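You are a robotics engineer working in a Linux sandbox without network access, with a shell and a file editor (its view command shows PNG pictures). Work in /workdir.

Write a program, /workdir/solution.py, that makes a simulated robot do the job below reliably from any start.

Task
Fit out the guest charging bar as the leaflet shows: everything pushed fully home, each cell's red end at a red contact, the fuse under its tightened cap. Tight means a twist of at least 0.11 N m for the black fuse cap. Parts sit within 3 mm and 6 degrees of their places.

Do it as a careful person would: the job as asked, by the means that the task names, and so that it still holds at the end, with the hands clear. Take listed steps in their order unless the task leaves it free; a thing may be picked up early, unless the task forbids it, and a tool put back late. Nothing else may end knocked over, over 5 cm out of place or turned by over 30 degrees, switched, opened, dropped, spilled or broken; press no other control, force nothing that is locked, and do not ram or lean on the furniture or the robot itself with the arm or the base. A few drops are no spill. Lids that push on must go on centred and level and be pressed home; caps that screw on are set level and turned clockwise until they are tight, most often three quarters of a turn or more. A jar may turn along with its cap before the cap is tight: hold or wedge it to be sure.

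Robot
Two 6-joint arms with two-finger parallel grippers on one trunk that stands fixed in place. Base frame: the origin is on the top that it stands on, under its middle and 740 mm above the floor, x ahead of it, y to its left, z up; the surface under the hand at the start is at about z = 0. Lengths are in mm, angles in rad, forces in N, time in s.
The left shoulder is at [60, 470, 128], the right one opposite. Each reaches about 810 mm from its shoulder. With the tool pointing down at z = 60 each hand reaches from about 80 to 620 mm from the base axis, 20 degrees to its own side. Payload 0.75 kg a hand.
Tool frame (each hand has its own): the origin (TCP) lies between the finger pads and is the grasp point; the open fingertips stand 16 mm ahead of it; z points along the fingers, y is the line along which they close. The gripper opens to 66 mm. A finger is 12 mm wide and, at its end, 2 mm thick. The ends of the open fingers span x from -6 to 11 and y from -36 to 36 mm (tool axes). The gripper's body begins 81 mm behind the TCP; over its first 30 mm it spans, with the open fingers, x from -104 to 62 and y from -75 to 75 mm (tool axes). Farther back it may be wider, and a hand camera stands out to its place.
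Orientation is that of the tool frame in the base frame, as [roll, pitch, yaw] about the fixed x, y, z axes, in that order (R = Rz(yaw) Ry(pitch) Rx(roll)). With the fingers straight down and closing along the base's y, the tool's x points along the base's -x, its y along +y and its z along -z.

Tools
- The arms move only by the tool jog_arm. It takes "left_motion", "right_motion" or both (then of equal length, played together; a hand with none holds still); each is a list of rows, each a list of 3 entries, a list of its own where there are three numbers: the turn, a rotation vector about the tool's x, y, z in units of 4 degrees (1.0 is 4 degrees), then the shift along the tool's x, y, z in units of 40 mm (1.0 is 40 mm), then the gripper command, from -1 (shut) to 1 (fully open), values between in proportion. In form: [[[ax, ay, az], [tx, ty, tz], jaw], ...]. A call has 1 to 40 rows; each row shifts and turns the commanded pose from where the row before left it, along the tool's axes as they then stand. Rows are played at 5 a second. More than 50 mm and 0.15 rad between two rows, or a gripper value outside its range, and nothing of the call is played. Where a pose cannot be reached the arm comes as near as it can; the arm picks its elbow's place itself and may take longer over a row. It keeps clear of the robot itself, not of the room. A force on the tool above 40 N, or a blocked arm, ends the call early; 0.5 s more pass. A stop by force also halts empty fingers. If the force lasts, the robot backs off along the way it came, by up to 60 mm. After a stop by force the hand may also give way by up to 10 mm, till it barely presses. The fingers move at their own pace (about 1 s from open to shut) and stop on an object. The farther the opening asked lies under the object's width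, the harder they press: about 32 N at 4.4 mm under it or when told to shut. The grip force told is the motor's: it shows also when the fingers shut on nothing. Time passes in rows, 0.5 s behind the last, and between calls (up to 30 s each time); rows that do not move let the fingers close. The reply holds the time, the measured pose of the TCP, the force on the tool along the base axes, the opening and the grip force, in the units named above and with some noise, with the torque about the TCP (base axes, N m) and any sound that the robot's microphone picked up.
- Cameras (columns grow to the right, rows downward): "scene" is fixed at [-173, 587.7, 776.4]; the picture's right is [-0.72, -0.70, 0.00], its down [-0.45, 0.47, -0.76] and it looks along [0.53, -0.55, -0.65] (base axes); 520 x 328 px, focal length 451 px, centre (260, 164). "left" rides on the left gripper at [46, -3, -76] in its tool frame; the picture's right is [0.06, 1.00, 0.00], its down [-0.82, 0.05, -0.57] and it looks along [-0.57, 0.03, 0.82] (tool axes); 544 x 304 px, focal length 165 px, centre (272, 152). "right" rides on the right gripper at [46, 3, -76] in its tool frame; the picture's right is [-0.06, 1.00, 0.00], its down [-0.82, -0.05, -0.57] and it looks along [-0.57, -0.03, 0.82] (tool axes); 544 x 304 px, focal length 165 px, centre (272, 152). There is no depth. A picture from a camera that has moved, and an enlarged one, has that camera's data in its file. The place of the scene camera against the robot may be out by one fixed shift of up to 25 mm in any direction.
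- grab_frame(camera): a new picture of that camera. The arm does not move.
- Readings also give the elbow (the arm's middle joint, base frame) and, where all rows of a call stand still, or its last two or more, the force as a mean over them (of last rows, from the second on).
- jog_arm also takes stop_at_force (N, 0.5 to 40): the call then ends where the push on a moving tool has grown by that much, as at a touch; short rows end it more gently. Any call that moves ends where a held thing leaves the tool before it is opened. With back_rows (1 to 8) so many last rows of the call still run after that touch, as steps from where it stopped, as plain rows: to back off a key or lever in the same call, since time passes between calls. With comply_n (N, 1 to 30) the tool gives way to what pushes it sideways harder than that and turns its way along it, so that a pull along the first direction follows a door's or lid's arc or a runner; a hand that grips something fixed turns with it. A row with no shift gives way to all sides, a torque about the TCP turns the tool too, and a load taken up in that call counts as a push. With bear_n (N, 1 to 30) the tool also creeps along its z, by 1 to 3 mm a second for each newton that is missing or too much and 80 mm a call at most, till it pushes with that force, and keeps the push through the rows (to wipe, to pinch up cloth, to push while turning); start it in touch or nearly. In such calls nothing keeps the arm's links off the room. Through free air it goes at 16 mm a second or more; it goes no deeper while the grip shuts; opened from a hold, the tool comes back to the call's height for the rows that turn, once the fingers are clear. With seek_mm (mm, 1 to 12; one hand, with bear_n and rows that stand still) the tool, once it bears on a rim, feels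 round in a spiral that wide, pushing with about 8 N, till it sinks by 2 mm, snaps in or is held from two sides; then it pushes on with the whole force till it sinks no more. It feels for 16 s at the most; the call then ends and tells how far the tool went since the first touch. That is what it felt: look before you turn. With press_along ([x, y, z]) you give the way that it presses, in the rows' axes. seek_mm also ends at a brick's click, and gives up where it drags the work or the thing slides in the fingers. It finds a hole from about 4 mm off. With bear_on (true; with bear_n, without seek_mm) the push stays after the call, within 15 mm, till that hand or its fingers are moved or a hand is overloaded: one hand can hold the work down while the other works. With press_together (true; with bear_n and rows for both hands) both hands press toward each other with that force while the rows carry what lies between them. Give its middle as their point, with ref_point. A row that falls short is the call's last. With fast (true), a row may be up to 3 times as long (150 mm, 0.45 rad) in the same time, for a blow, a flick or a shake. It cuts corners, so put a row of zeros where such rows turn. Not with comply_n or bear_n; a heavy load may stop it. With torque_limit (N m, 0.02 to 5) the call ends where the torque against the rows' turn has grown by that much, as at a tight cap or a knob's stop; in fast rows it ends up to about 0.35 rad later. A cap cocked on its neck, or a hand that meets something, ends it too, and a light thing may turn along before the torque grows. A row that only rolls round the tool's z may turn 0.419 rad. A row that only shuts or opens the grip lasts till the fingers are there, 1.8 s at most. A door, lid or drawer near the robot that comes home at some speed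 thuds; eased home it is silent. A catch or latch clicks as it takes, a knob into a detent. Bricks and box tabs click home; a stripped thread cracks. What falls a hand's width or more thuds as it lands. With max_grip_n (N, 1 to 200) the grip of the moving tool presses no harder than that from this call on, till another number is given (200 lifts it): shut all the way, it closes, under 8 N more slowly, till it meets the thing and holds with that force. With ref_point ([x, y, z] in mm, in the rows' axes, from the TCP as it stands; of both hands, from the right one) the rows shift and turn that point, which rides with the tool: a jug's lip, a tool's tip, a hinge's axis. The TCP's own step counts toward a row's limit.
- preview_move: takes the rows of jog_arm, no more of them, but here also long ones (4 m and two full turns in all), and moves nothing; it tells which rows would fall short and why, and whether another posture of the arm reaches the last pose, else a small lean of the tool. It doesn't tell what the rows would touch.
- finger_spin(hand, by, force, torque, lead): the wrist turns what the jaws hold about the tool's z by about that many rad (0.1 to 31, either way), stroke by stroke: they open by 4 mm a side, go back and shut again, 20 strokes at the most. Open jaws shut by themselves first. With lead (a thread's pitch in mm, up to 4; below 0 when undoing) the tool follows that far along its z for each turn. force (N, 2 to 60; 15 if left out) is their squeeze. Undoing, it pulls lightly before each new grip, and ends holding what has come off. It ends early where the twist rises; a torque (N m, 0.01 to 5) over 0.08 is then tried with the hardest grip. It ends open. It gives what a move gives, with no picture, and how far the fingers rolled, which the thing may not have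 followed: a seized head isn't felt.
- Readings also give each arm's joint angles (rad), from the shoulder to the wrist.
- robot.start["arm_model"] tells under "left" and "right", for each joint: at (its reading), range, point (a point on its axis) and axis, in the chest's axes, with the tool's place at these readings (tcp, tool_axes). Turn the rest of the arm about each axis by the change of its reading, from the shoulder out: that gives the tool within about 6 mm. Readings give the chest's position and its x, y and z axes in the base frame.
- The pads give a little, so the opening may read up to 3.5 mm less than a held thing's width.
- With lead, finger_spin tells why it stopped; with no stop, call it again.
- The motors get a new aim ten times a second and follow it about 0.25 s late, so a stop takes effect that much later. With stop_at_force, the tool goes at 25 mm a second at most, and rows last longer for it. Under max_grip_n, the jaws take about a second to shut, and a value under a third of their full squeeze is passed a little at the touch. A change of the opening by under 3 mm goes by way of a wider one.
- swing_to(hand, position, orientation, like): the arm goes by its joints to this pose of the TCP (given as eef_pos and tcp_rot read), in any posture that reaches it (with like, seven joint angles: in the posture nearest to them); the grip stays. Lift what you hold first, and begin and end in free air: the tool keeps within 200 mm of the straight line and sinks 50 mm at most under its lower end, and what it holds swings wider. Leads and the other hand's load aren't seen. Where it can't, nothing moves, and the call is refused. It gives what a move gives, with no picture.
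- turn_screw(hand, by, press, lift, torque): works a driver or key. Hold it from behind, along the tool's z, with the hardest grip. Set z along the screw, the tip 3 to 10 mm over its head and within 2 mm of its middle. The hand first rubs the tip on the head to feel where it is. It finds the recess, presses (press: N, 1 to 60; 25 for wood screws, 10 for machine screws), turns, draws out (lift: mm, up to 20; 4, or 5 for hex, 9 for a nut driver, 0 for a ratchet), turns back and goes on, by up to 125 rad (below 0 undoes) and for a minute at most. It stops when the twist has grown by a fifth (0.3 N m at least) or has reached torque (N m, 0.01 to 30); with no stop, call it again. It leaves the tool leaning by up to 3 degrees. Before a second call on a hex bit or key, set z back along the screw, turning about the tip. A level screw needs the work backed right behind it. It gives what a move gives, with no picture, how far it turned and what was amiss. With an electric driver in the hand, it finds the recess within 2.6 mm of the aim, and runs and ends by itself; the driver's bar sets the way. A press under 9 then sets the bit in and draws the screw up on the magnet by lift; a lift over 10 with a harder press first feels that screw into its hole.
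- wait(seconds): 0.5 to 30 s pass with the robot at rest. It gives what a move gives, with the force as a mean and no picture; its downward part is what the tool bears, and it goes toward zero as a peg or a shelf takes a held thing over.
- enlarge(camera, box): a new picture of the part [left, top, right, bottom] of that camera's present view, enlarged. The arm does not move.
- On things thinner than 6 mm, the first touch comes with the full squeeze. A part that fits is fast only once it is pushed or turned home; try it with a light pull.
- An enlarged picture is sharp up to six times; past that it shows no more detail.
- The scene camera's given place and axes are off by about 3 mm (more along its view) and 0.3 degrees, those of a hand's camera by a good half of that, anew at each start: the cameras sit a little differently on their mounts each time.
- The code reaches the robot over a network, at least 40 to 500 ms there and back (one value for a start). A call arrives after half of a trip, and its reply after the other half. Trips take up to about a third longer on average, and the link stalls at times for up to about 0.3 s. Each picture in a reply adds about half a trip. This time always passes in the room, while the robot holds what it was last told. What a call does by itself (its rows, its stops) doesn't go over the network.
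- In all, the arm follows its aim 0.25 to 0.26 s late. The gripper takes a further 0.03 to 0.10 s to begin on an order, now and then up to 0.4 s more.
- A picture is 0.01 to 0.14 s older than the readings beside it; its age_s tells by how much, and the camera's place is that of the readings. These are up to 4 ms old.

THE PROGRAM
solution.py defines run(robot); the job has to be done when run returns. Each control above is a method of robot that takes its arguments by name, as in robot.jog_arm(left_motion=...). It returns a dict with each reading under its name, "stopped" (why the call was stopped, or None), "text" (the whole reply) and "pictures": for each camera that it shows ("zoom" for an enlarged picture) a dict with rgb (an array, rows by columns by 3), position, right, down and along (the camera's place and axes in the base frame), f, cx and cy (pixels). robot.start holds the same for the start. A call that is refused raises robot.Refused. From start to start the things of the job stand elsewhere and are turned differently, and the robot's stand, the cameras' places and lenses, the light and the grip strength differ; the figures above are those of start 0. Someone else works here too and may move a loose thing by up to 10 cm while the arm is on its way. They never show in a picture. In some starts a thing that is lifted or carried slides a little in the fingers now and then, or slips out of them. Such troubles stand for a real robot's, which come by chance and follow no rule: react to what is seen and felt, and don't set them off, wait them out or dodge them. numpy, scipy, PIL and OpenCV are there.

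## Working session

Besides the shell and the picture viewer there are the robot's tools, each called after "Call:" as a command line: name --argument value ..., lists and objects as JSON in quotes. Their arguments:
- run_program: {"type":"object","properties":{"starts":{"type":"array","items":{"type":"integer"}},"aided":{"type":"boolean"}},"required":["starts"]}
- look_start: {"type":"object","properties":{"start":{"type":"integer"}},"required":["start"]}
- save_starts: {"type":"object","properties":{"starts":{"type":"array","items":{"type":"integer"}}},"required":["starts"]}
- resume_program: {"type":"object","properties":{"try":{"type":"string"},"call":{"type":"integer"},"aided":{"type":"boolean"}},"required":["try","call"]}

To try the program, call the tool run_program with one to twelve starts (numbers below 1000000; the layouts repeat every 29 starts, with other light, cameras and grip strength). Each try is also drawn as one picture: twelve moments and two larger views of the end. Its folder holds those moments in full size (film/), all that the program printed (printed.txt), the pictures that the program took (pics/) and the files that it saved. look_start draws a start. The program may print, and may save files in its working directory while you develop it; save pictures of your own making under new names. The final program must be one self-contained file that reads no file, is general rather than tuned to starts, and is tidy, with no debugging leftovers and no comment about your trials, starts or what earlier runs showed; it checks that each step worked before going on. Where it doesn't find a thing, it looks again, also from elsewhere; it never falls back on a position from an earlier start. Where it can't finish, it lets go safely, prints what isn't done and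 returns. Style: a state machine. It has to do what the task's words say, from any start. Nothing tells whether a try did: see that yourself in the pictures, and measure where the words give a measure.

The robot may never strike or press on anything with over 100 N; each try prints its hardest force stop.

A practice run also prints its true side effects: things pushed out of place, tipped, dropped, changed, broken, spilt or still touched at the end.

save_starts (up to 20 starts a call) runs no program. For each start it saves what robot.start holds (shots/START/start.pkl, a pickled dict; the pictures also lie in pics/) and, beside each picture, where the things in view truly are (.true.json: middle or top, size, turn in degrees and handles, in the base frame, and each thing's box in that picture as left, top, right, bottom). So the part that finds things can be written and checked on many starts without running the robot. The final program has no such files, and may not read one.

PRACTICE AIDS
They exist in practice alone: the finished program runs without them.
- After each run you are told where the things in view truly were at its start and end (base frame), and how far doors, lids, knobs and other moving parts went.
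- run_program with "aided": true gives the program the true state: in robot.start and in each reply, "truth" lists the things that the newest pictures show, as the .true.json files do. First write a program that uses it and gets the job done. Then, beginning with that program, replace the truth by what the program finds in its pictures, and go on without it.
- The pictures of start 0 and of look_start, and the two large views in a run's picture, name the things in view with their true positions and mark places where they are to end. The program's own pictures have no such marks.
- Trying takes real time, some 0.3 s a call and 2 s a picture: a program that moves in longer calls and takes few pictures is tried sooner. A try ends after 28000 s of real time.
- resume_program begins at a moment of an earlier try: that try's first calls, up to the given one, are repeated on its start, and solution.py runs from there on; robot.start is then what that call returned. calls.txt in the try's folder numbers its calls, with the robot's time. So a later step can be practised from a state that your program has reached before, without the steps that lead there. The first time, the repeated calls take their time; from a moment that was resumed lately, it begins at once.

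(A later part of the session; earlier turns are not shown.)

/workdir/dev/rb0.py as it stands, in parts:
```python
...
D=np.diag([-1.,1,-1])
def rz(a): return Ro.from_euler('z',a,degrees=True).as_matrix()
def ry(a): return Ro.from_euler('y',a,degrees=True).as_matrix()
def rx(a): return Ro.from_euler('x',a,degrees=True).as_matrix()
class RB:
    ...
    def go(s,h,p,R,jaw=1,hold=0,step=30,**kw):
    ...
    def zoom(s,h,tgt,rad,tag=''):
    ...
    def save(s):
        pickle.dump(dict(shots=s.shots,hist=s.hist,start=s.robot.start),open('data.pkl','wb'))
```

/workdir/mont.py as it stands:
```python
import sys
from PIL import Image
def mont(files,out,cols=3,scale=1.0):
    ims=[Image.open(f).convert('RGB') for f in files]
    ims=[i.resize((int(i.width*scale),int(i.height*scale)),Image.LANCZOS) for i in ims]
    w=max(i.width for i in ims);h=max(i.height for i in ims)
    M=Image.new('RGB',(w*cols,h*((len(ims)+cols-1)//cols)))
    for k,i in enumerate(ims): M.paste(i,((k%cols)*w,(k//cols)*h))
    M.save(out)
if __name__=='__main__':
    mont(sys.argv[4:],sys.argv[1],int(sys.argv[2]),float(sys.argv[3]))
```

View /tmp/m.jpg

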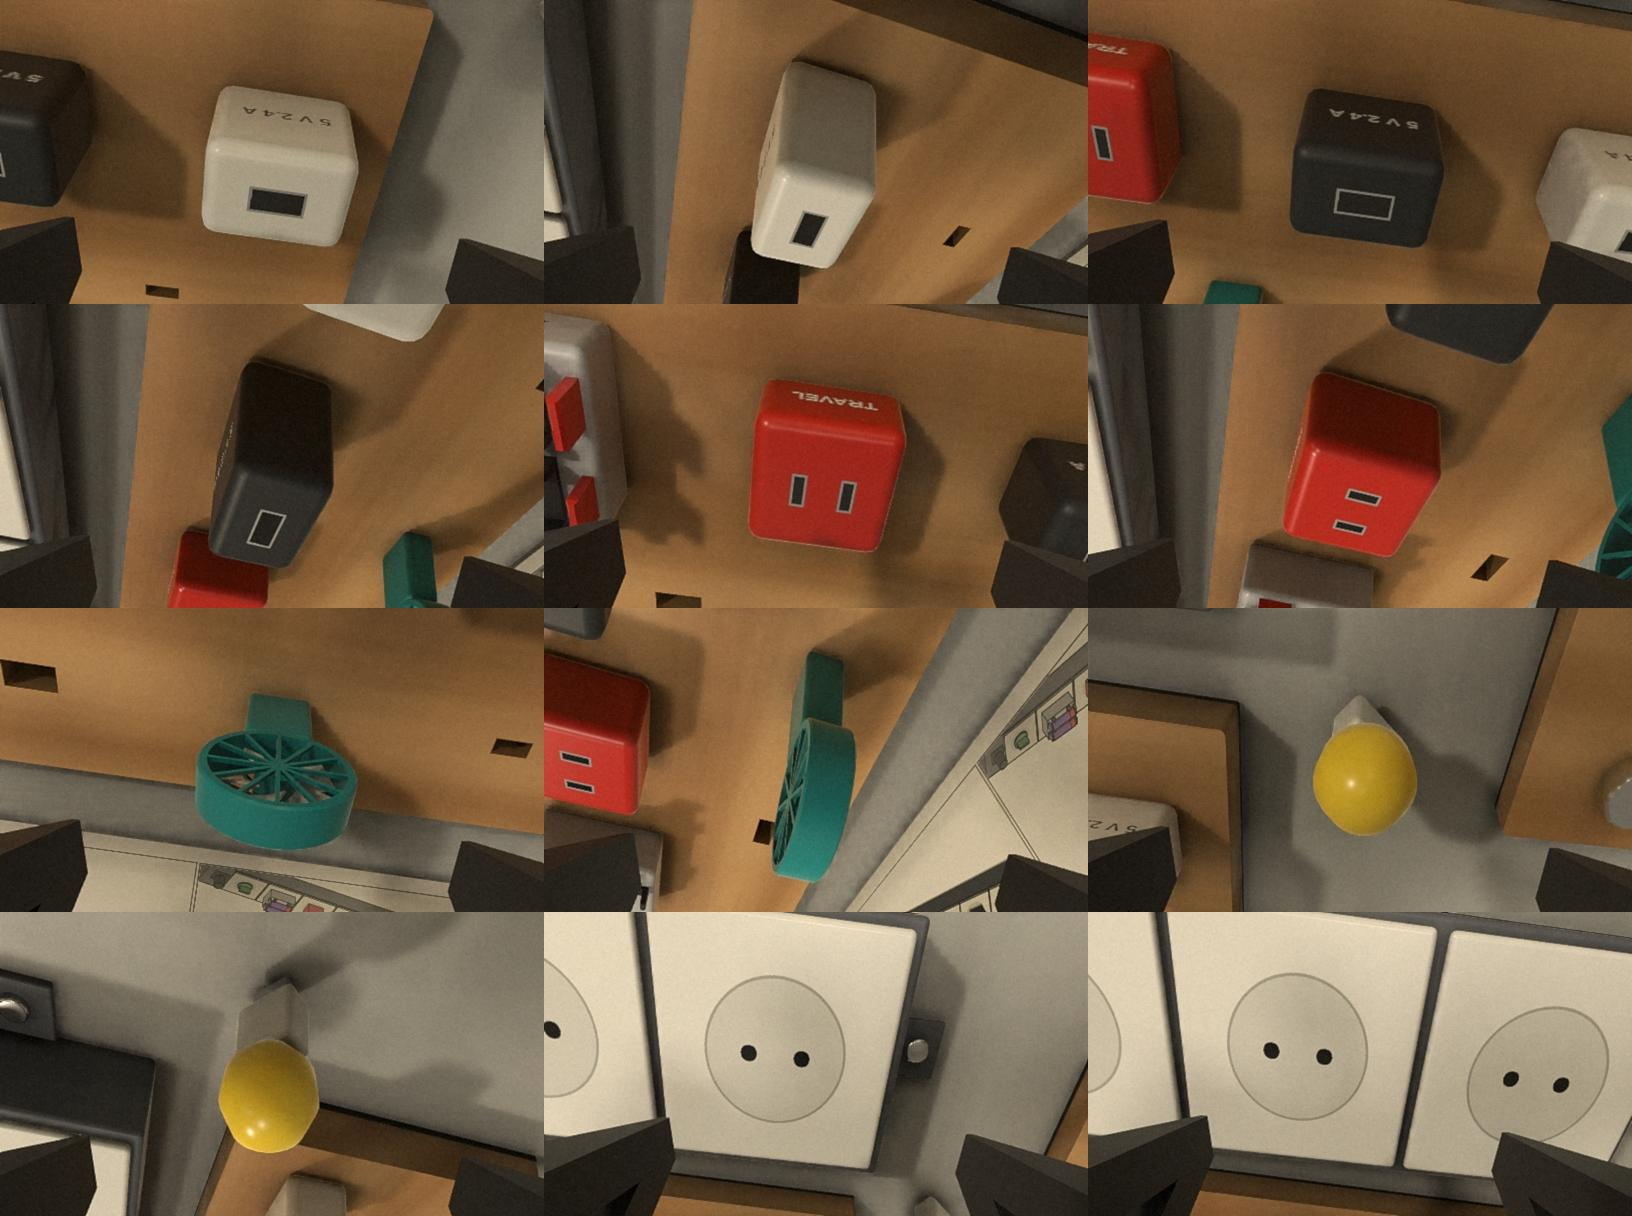

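View /tmp/m2.jpg

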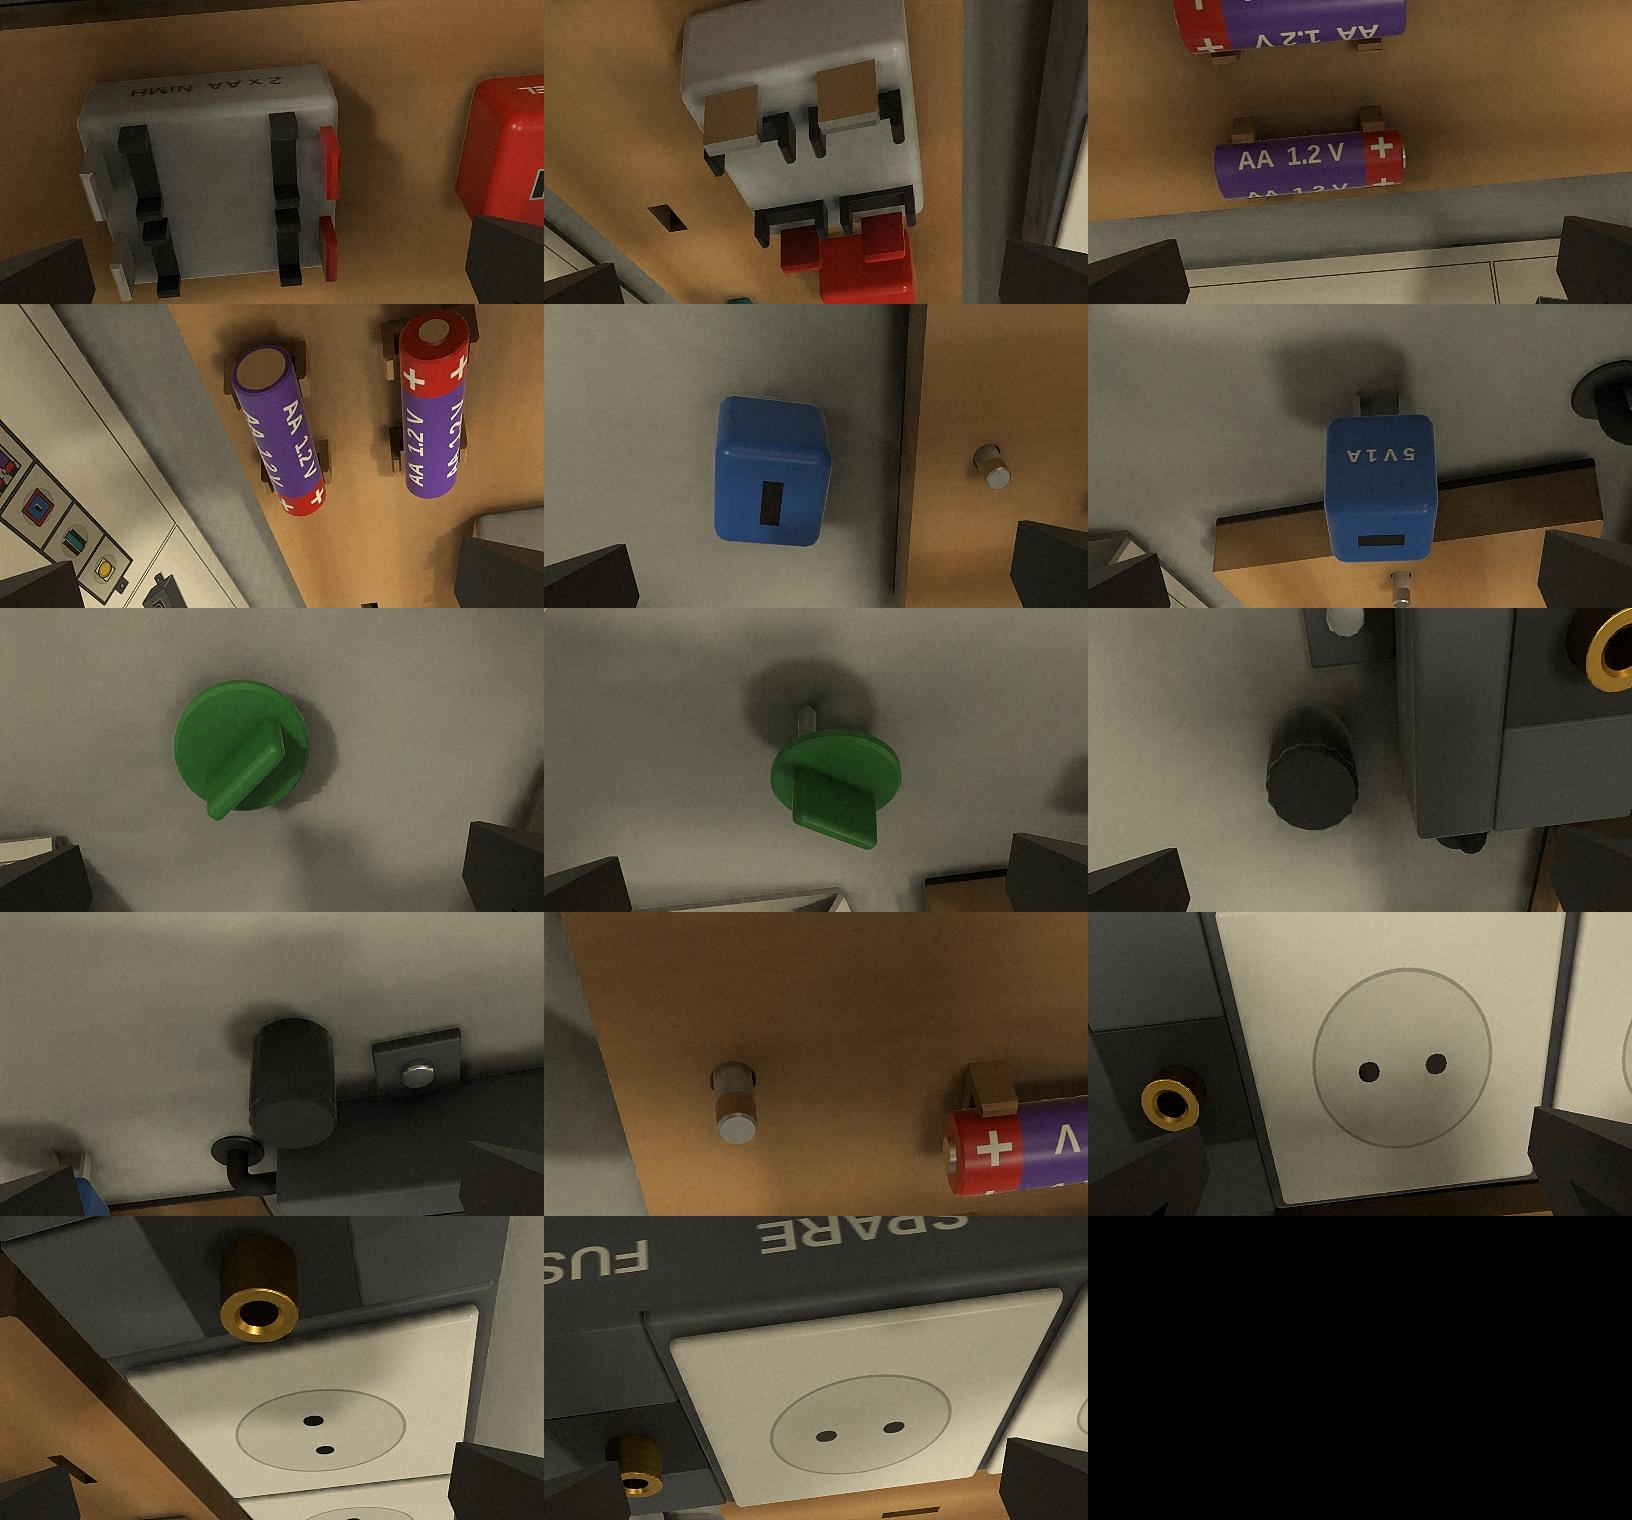

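```bash
cd /workdir; python3 mont.py /tmp/m.jpg 3 1 $(ls runs/006_start22/pics/*zoom*.png | sed -n '2,4p;6,8p') $(ls runs/006_start6/pics/*zoom*.png | sed -n '1,3p;5,7p')
```

```text
(no output)
```

View /tmp/m.jpg

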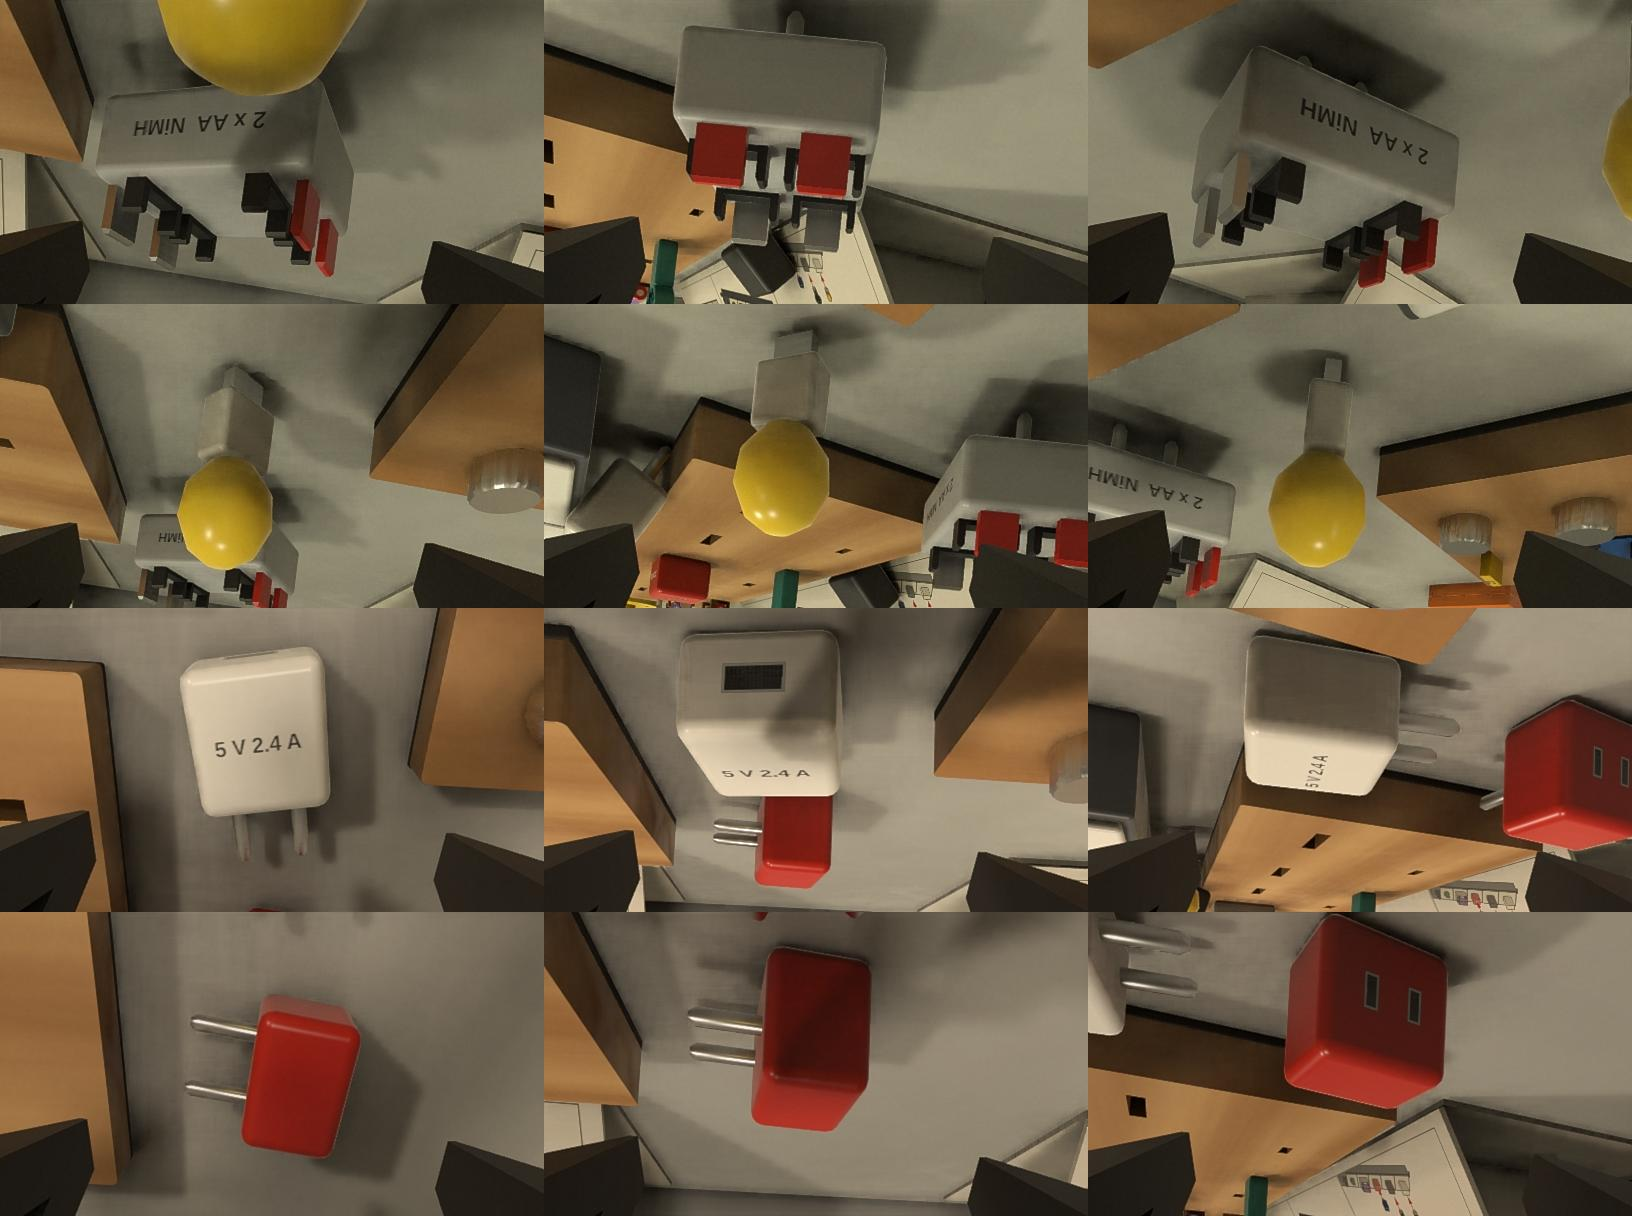

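```bash
mkdir -p /workdir/dev/src; cd /workdir/dev; cat > src/10_geom.py <<'E'
"""Fits out the guest charging bar as its leaflet shows.

Things are located by fitting their shapes to the edges in the hand cameras' pictures.
The fixed bar is the landmark on which the arms' readings are calibrated. A state machine
then finds, picks, inserts, presses and checks each part in the leaflet's order.
Lengths are in mm, angles in rad, and poses are 4 x 4 matrices.
"""
import itertools
from dataclasses import dataclass, field

import cv2
import numpy as np
from scipy.spatial.transform import Rotation

cv2.setNumThreads(1)

DEG = np.pi / 180
EX, EY, EZ = np.eye(3)


# ---------------------------------------------------------------- geometry

def norm(v):
    return np.linalg.norm(v, axis=-1)


def unit(v):
    v = np.asarray(v, float)
    return v / np.maximum(norm(v), 1e-9)[..., None]


def turn(rotvec):
    return cv2.Rodrigues(np.array(rotvec, float))[0]


def rotvec_of(matrix):
    return Rotation.from_matrix(matrix[:3, :3]).as_rotvec()


def pose(place=(0, 0, 0), axes=None):
    result = np.eye(4)
    result[:3, 3] = place
    if axes is not None:
        result[:3, :3] = axes
    return result


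def spin(angle):
    return pose(axes=turn(EZ * angle))


def inv(frame):
    return pose(-frame[:3, :3].T @ frame[:3, 3], frame[:3, :3].T)


def apply(frame, points):
    return np.asarray(points, float) @ frame[:3, :3].T + frame[:3, 3]


def shifted(frame, by):
    return pose(frame[:3, 3] + by, frame[:3, :3])


def nudged(frame, step):
    """The frame moved by [shift, turn], both along the outer axes and about its own origin."""
    return pose(frame[:3, 3] + step[:3], turn(step[3:6]) @ frame[:3, :3])


def gap(frame, base):
    """The step for which nudged(base, step) is frame."""
    return np.r_[frame[:3, 3] - base[:3, 3], rotvec_of(frame[:3, :3] @ base[:3, :3].T)]


def axes_from(z, y):
    z = unit(z)
    x = unit(np.cross(y, z))
    return np.column_stack([x, np.cross(z, x), z])


def lean_of(frame):
    return float(np.arccos(np.clip(frame[2, 2], -1, 1)))


def ramp(value, zero, one):
    return np.clip((value - zero) / (one - zero), 0, 1)


def sphere_points(count):
    k = np.arange(count) + 0.5
    z, around = 1 - 2 * k / count, k * np.pi * (3 - 5 ** 0.5)
    return np.column_stack([np.sqrt(1 - z * z) * np.cos(around), np.sqrt(1 - z * z) * np.sin(around), z])

E
cat > rect.py <<'E'
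import sys,json,numpy as np,cv2
def load(f):
    j=json.load(open(f[:-4]+'.json')); j={k:np.array(v) for k,v in j.items()}; j['rgb']=cv2.imread(f)[...,::-1].copy(); return j
def back(p,u,v,z):
    d=p['along']+p['right']*(u-p['cx'])/p['f']+p['down']*(v-p['cy'])/p['f']
    return p['position']+d*(z-p['position'][2])/d[2]
E
cd /workdir; cat > solution.py <<'E'
import sys; sys.path.insert(0,'/workdir/dev')
from rb0 import *
def run(robot):
    s=RB(robot); t0=time.time()
    T={t['name']:np.array(t['centre']) for t in robot.start['truth']}
    s.go('left',[250,500,280],D); s.go('right',[250,-500,280],D)
    by=T['teal mini fan'][1]-75; bx=T['teal mini fan'][0]-38-138
    for y in (-270,-180,0,180,270): s.zoom('scene',[bx,by+y,20],70,'sc')
    for y in (-200,-130,0,200): s.zoom('scene',[bx+138,by+y,20],70,'sc')
    rng=np.random.default_rng(int(bx+by+1000))
    for h,sg in (('right',-1),('left',1)):
        for k in range(26):
            tgt=np.array([bx,np.clip(sg*rng.uniform(-20,260),by-190,by+230),30])
            yaw=-sg*rng.uniform(-70,130) if k else 0; tilt=rng.uniform(-30,35) if k else -20; roll=rng.uniform(-20,20) if k else 0
            R=rz(yaw)@ry(-tilt)@rx(roll)@D
            dist=rng.uniform(130,200) if k>3 else 280
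            p=tgt-R[:,2]*dist+R[:,0]*dist*0.15
            if (p-R[:,2]*200)[0]>430: continue
            s.go(h,p,R); s.zoom(h,tgt,rng.uniform(80,110) if k>3 else 170,'cal')
        s.go(h,[250,sg*500,280],D)
        for jaw in (1,0.2,-0.5,-1):
            s.go(h,[250,sg*400,280],D@ry(30),jaw,hold=5); s.zoom(h,s.pose(h)[0],35,'jaw')
            s.zoom(h,s.pose(h)[0],350,'jawfull')
    s.save(); print(time.time()-t0)
E
```

```text
(no output)
```

Call:
run_program --starts '[19,16]' --aided true

```text
start 19: the program ran to its end; ended at 204 s after 137 calls; force stops 0; side effects: none; picture: runs/007_start19/film.png
truly, at the start (base frame, mm): ceramic fuse middle [428.0, -245.0, 20.0], turned 90.0 degrees; white usb charger middle [432.0, 250.0, 13.0], turned -177.0 degrees; black usb charger middle [549.0, 205.0, 13.0], turned 58.0 degrees; red travel adaptor middle [398.0, 0.0, 29.0], turned 90.0 degrees; silver battery charger middle [398.0, -90.0, 34.0], turned 90.0 degrees; green blanking plug middle [398.0, -180.0, 24.0], turned 90.0 degrees; yellow night light middle [339.0, 35.0, 30.0], turned 132.0 degrees; teal mini fan middle [466.0, 35.0, 55.0], turned 90.0 degrees; blue flat-pin charger middle [497.0, -351.0, 23.0], turned 100.0 degrees; purple cell middle [440.0, -185.0, 35.0], turned -90.0 degrees; purple cell middle [478.0, -185.0, 35.0], turned 90.0 degrees; black fuse cap middle [410.0, -375.0, 13.0], turned -75.0 degrees; plug block middle [428.0, -40.0, 18.0], turned -90.0 degrees; charging bar leaflet middle [623.0, -66.0, 133.0], turned -88.0 degrees; thumb screw middle [362.0, 313.0, 19.0], turned 90.0 degrees; thumb screw middle [318.0, 313.0, 19.0], turned 90.0 degrees
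truly, at the end (base frame, mm): ceramic fuse middle [428.0, -245.0, 20.0], turned 90.0 degrees; white usb charger middle [432.0, 250.0, 13.0], turned -177.0 degrees; black usb charger middle [549.0, 205.0, 13.0], turned 58.0 degrees; red travel adaptor middle [398.0, 0.0, 29.0], turned 90.0 degrees; silver battery charger middle [398.0, -90.0, 34.0], turned 90.0 degrees; green blanking plug middle [398.0, -180.0, 24.0], turned 90.0 degrees; yellow night light middle [339.0, 35.0, 30.0], turned 132.0 degrees; teal mini fan middle [466.0, 35.0, 55.0], turned 90.0 degrees; blue flat-pin charger middle [497.0, -351.0, 23.0], turned 100.0 degrees; purple cell middle [440.0, -185.0, 35.0], turned -90.0 degrees; purple cell middle [478.0, -185.0, 35.0], turned 90.0 degrees; black fuse cap middle [410.0, -375.0, 13.0], turned -75.0 degrees; thumb screw middle [318.0, 313.0, 19.0], turned 90.0 degrees; circuit board middle [316.0, 359.0, 24.0], turned -90.0 degrees; small parts block middle [330.0, 345.0, 10.0], turned -90.0 degrees; thumb screw middle [362.0, 313.0, 19.0], turned 90.0 degrees
239.5922772884369

start 16: the program ran to its end; ended at 154 s after 137 calls; force stops 0; side effects: none; picture: runs/007_start16/film.png
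truly, at the start (base frame, mm): white usb charger middle [398.0, 200.0, 35.0], turned 90.0 degrees; black usb charger middle [406.0, 296.0, 13.0], turned 156.0 degrees; red travel adaptor middle [398.0, 50.0, 29.0], turned 90.0 degrees; silver battery charger middle [398.0, -40.0, 34.0], turned 90.0 degrees; green blanking plug middle [500.0, -260.0, 19.0], turned -165.0 degrees; yellow night light middle [338.0, -62.0, 30.0], turned -169.0 degrees; teal mini fan middle [466.0, 85.0, 55.0], turned 90.0 degrees; blue flat-pin charger middle [518.0, 98.0, 21.0], turned -180.0 degrees; purple cell middle [440.0, -135.0, 35.0], turned -90.0 degrees; purple cell middle [478.0, -135.0, 35.0], turned 90.0 degrees; black fuse cap middle [287.0, -328.0, 13.0], turned 39.0 degrees; plug block middle [428.0, 10.0, 18.0], turned -90.0 degrees; yellow disc middle [420.0, -420.0, 13.0], turned -70.0 degrees; blue disc middle [290.0, -420.0, 16.0], turned -70.0 degrees; charging bar leaflet middle [629.0, -10.0, 133.0], turned -90.0 degrees; orange bearing ring middle [425.0, -515.0, 6.0], turned 90.0 degrees
truly, at the end (base frame, mm): white usb charger middle [398.0, 200.0, 35.0], turned 90.0 degrees; black usb charger middle [406.0, 296.0, 13.0], turned 156.0 degrees; red travel adaptor middle [398.0, 50.0, 29.0], turned 90.0 degrees; silver battery charger middle [398.0, -40.0, 34.0], turned 90.0 degrees; green blanking plug middle [500.0, -260.0, 19.0], turned -165.0 degrees; yellow night light middle [338.0, -62.0, 30.0], turned -169.0 degrees; teal mini fan middle [466.0, 85.0, 55.0], turned 90.0 degrees; blue flat-pin charger middle [518.0, 98.0, 21.0], turned -180.0 degrees; purple cell middle [440.0, -135.0, 35.0], turned -90.0 degrees; purple cell middle [478.0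, -135.0, 35.0], turned 90.0 degrees; black fuse cap middle [287.0, -328.0, 13.0], turned 39.0 degrees; battery case middle [295.0, 630.0, 11.0], turned -90.0 degrees; orange case lid middle [420.0, 630.0, 9.0], turned -90.0 degrees; circuit board middle [316.0, 409.0, 24.0], turned -90.0 degrees; yellow fuse middle [366.0, 409.0, 23.0], turned -90.0 degrees; small parts block middle [330.0, 395.0, 10.0], turned -90.0 degrees
199.06530380249023
```

```bash
cd /workdir; python3 mont.py /tmp/m.jpg 3 1 $(ls runs/007_start19/pics/*zoom*.png | sed -n '1,2p;5,7p;10p') $(ls runs/007_start16/pics/*zoom*.png | sed -n '1p;5p;7p') $(ls runs/007_start16/pics/*zoom*.png | tail -8 | sed -n '1,4p;7,8p')
```

```text
(no output)
```

View /tmp/m.jpg

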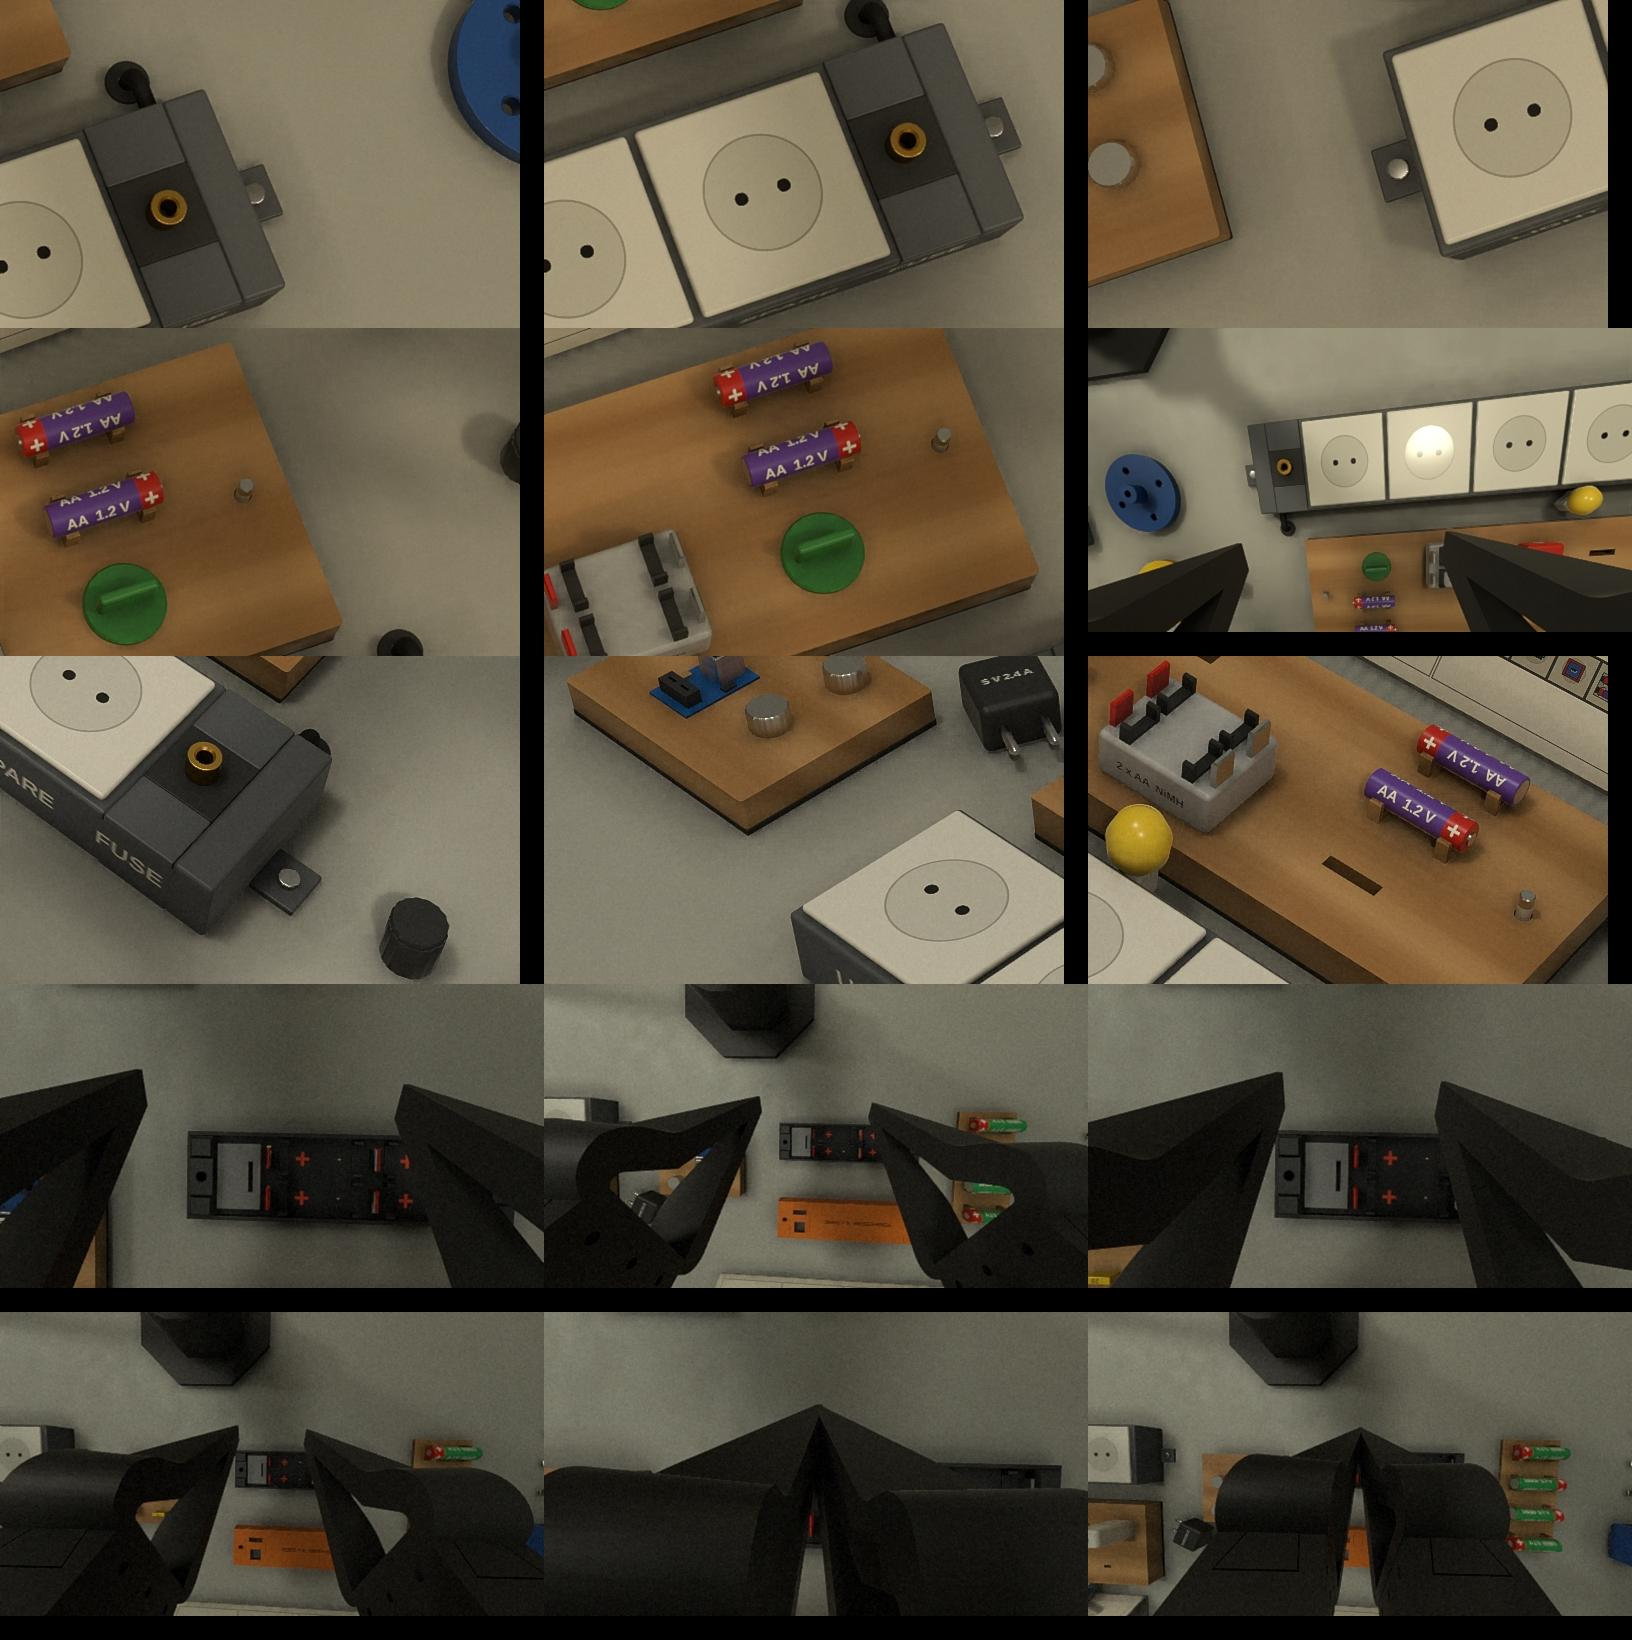

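```bash
cd /workdir/dev; cat > /tmp/a.py <<'E'
import sys; sys.path.insert(0,'/workdir/dev')
from rect import *; import glob,pickle
from scipy.spatial.transform import Rotation as Ro
np.set_printoptions(precision=1,suppress=True,linewidth=200)
A=[load(f) for f in sorted(glob.glob('/workdir/runs/007_start19/pics/*zoom.png'))[:9]]
B=[load(f) for f in sorted(glob.glob('/workdir/runs/007_start16/pics/*zoom.png'))[:9]]
def ray(p,u,v):
    d=p['along']+p['right']*(u-p['cx'])/p['f']+p['down']*(v-p['cy'])/p['f']; return p['position'],d/np.linalg.norm(d)
def tri(rs):
    M=sum(np.eye(3)-np.outer(d,d) for o,d in rs); b=sum((np.eye(3)-np.outer(d,d))@o for o,d in rs); x=np.linalg.solve(M,b)
    return x,round(max(np.linalg.norm(np.cross(x-o,d)) for o,d in rs),1)
sa=np.array([428,-245,36])-back(A[5],245,485-328,36); sb=np.array([428,-195,36])-back(B[6],1527-1088,895-656,36); print(sa,sb)
for p in A: p['position']=p['position']+sa-[428,-40,0]
for p in B: p['position']=p['position']+sb-[428,10,0]
def T(n,a,ua,b,ub): print(n,*tri([ray(A[a],ua[0]%544,ua[1]%328),ray(B[b],ub[0]%544,ub[1]%328)]))
T('holder',0,(169,207),0,(204,757))
T('hole5a',1,(784,185),0,(102,698));T('hole5b',1,(741,199),0,(69,675))
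T('hole1a',4,(1534,110),4,(962,910));T('hole1b',4,(1491,125),4,(931,889))
T('plate5 near',1,(893,258),0,(98,797));T('plate5 far',1,(820,72),0,(216,685))
T('plate1 far',4,(1391,57),4,(959,810));T('plate1 near',4,(1447,245),4,(802,909))
T('barcorner near top',0,(283,284),0,(192,889));T('barcorner far top',0,(203,90),0,(330,758))
T('screw',0,(256,194),0,(289,877));T('darksq',0,(108,182),0,(185,731))
T('cellred end',5,(160,488),6,(1474,838))
for u in ((232,343),(341,622)): print('block',[back(A[5],u[0],u[1]%328,z) for z in (22,24)])
print('grommet',back(A[0],126,82,2),'tab',back(A[0],264,165,3),back(A[0],283,212,3),'bar+y',back(A[4],1384-1088,53,36))
print('cradle',[back(A[5],u,v%328,32) for u,v in((70,535),(147,513),(41,457),(115,433))])
print('green',[back(A[6],u%544,v%328,43) for u,v in((797,550),(853,533))])
d=pickle.load(open('/workdir/runs/007_start16/data.pkl','rb'))
J=[s for s in d['shots'] if s['tag'].startswith('jaw')][-8:]
def tray(s,u,v,side):
    r=s['read'];p=np.array(r['left_eef_pos']);R=Ro.from_euler('xyz',r['left_tcp_rot']).as_matrix(); o,dd=ray(s['pic'],u%544,v%328)
    return R.T@(o-p)-[0,side*r['left_gripper_width']/2,0],R.T@dd
print([s['read']['left_gripper_width'] for s in J])
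print('tip+x',tri([tray(J[0],142,1070,-1),tray(J[2],1282,1073,-1),tray(J[6],819,1404,-1)]),tri([tray(J[0],404,1085,1),tray(J[2],1442,1082,1),tray(J[6],820,1404,1)]))
print('tip-x',tri([tray(J[0],146,1104,-1),tray(J[2],1284,1107,-1)]),tri([tray(J[0],395,1118,1),tray(J[2],1436,1115,1)]))
E
python3 /tmp/a.py; cd /workdir; python3 - <<'E'
import cv2,glob,numpy as np
fs=sorted(glob.glob('runs/007_start16/pics/*zoom.png'))[-8:]
ims=[(255*(cv2.imread(fs[i])/255.)**0.45).astype('uint8') for i in (0,1,2,3,4,5,6,7)]
cv2.imwrite('/tmp/m.jpg',np.vstack([np.hstack(ims[i:i+2]) for i in (0,2,4,6)]))
E
```

```text
[ -0.1 -14.2   0. ] [-0.6 10.8  0. ]
holder [-147.1 -231.9   48.2] 0.2
hole5a [-146.7 -178.1   40.8] 0.4
hole5b [-146.2 -159.2   40.3] 0.6
hole1a [-144.   171.3   37.5] 1.1
hole1b [-144.1  190.3   37.5] 1.1
plate5 near [-190.3 -209.    42.5] 0.7
plate5 far [-106.1 -210.5   39.9] 0.3
plate1 far [-102.   222.2   35.5] 1.4
plate1 near [-185.2  222.3   34.3] 1.4
barcorner near top [-194.2 -264.6   38.9] 3.2
barcorner far top [-102.8 -268.2   36.5] 0.0
screw [-147.8 -281.3   10. ] 0.4
darksq [-128.6 -214.3   33.5] 2.7
cellred end [  11.1 -171.3   36.4] 0.9
block [array([  67., -227.,   22.]), array([  66.3, -226.4,   24. ])]
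block [array([ -66., -225.,   22.]), array([ -66.5, -224.4,   24. ])]
grommet [ -81.4 -249.4    2. ] tab [-136.2 -291.7    3. ] [-158.3 -291.3    3. ] bar+y [-100.6  225.2   36. ]
cradle [array([   4.5, -128.6,   32. ]), array([   3.1, -162.6,   32. ]), array([  41.3, -129. ,   32. ]), array([  41.2, -162.4,   32. ])]
green [array([ -29.9, -127.9,   43. ]), array([ -30.5, -152.5,   43. ])]
[66.0, 66.0, 40.0, 40.0, 16.8, 16.8, 0.0, 0.0]
tip+x (array([ 8.2,  0.1, 14.8]), np.float64(0.3)) (array([ 7.8,  0.4, 15.8]), np.float64(0.3))
tip-x (array([-1.2, -0.1, 14.7]), np.float64(0.1)) (array([-2.4,  0.8, 16.8]), np.float64(0.0))
```

View /tmp/m.jpg

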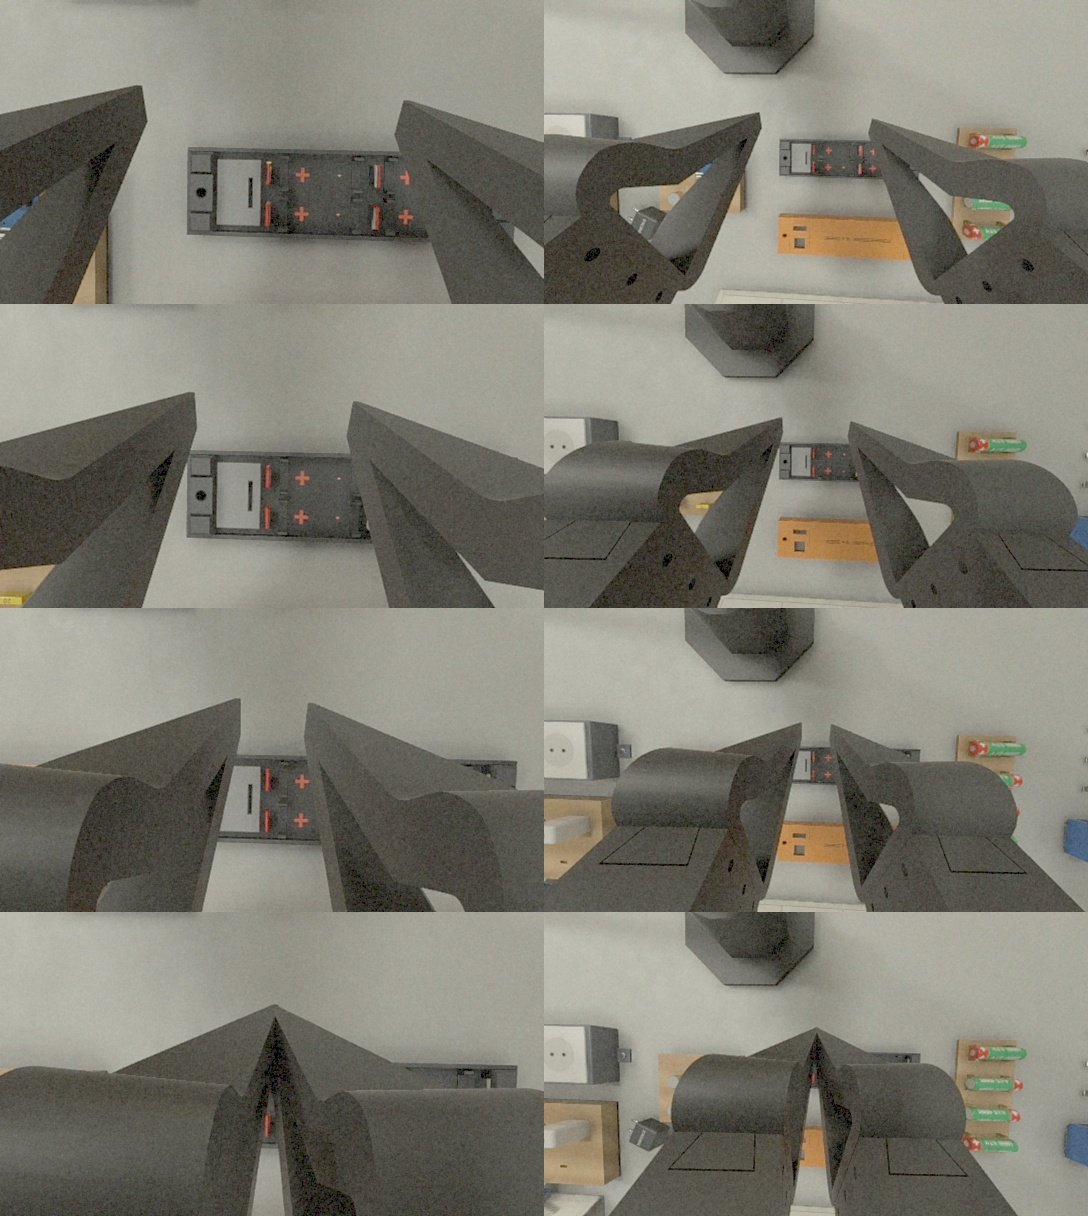

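```bash
cd /workdir/dev; cat >> /tmp/a.py <<'E'
print('-----')
def F(n,side,*pts): print(n,*tri([tray(J[k],u%544,v%304,side) for k,(u,v) in pts]))
F('inner back +x',-1,(1,(686,272)),(3,(734,578)),(5,(762,885)))
F('inner back +x',1,(1,(934,279)),(3,(893,583)),(5,(863,888)))
F('inner back -x',-1,(1,(698,276)),(3,(740,580)),(5,(768,880)))
F('strut end',-1,(1,(634,144)),(3,(686,446)),(5,(722,748)))
F('bump top',-1,(1,(610,143)),(3,(683,448)),(5,(750,756)),(7,(800,1058)))
F('bump top',1,(1,(1010,153)),(3,(935,458)),(5,(874,762)),(7,(832,1062)))
F('bump neck',-1,(1,(578,197)),(3,(660,515)),(5,(730,826)))
F('bump neck far',-1,(3,(548,516)),(5,(622,824)),(7,(680,1128)))
F('bump top far',-1,(5,(648,750)),(7,(705,1054)))
F('notch',-1,(0,(115,143)),(2,(174,450)),(4,(224,760)))
F('dip',-1,(2,(55,478)),(4,(165,792)))
F('dip',1,(2,(497,503)),(4,(402,799)))
E
python3 /tmp/a.py | sed -n '/-----/,$p'
```

```text
-----
inner back +x [-17.9  -6.5 -55.8] 1.4
inner back +x [-19.7   8.6 -55.5] 0.9
inner back -x [-25.1  -6.4 -53.5] 1.3
strut end [ 19.4 -18.5 -37. ] 1.3
bump top [ 29.2  -4.6 -52.1] 0.7
bump top [ 29.8   1.  -52. ] 0.9
bump neck [ 22.3  -5.8 -60.4] 1.3
bump neck far [ 21.1 -23.  -60.9] 0.2
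bump top far [ 31.3 -19.2 -54.5] 0.2
notch [ 0.7 -2.3 -1.5] 0.4
dip [ 22.   -3.8 -43.8] 0.1
dip [ 18.9   6.5 -39.4] 0.3
```

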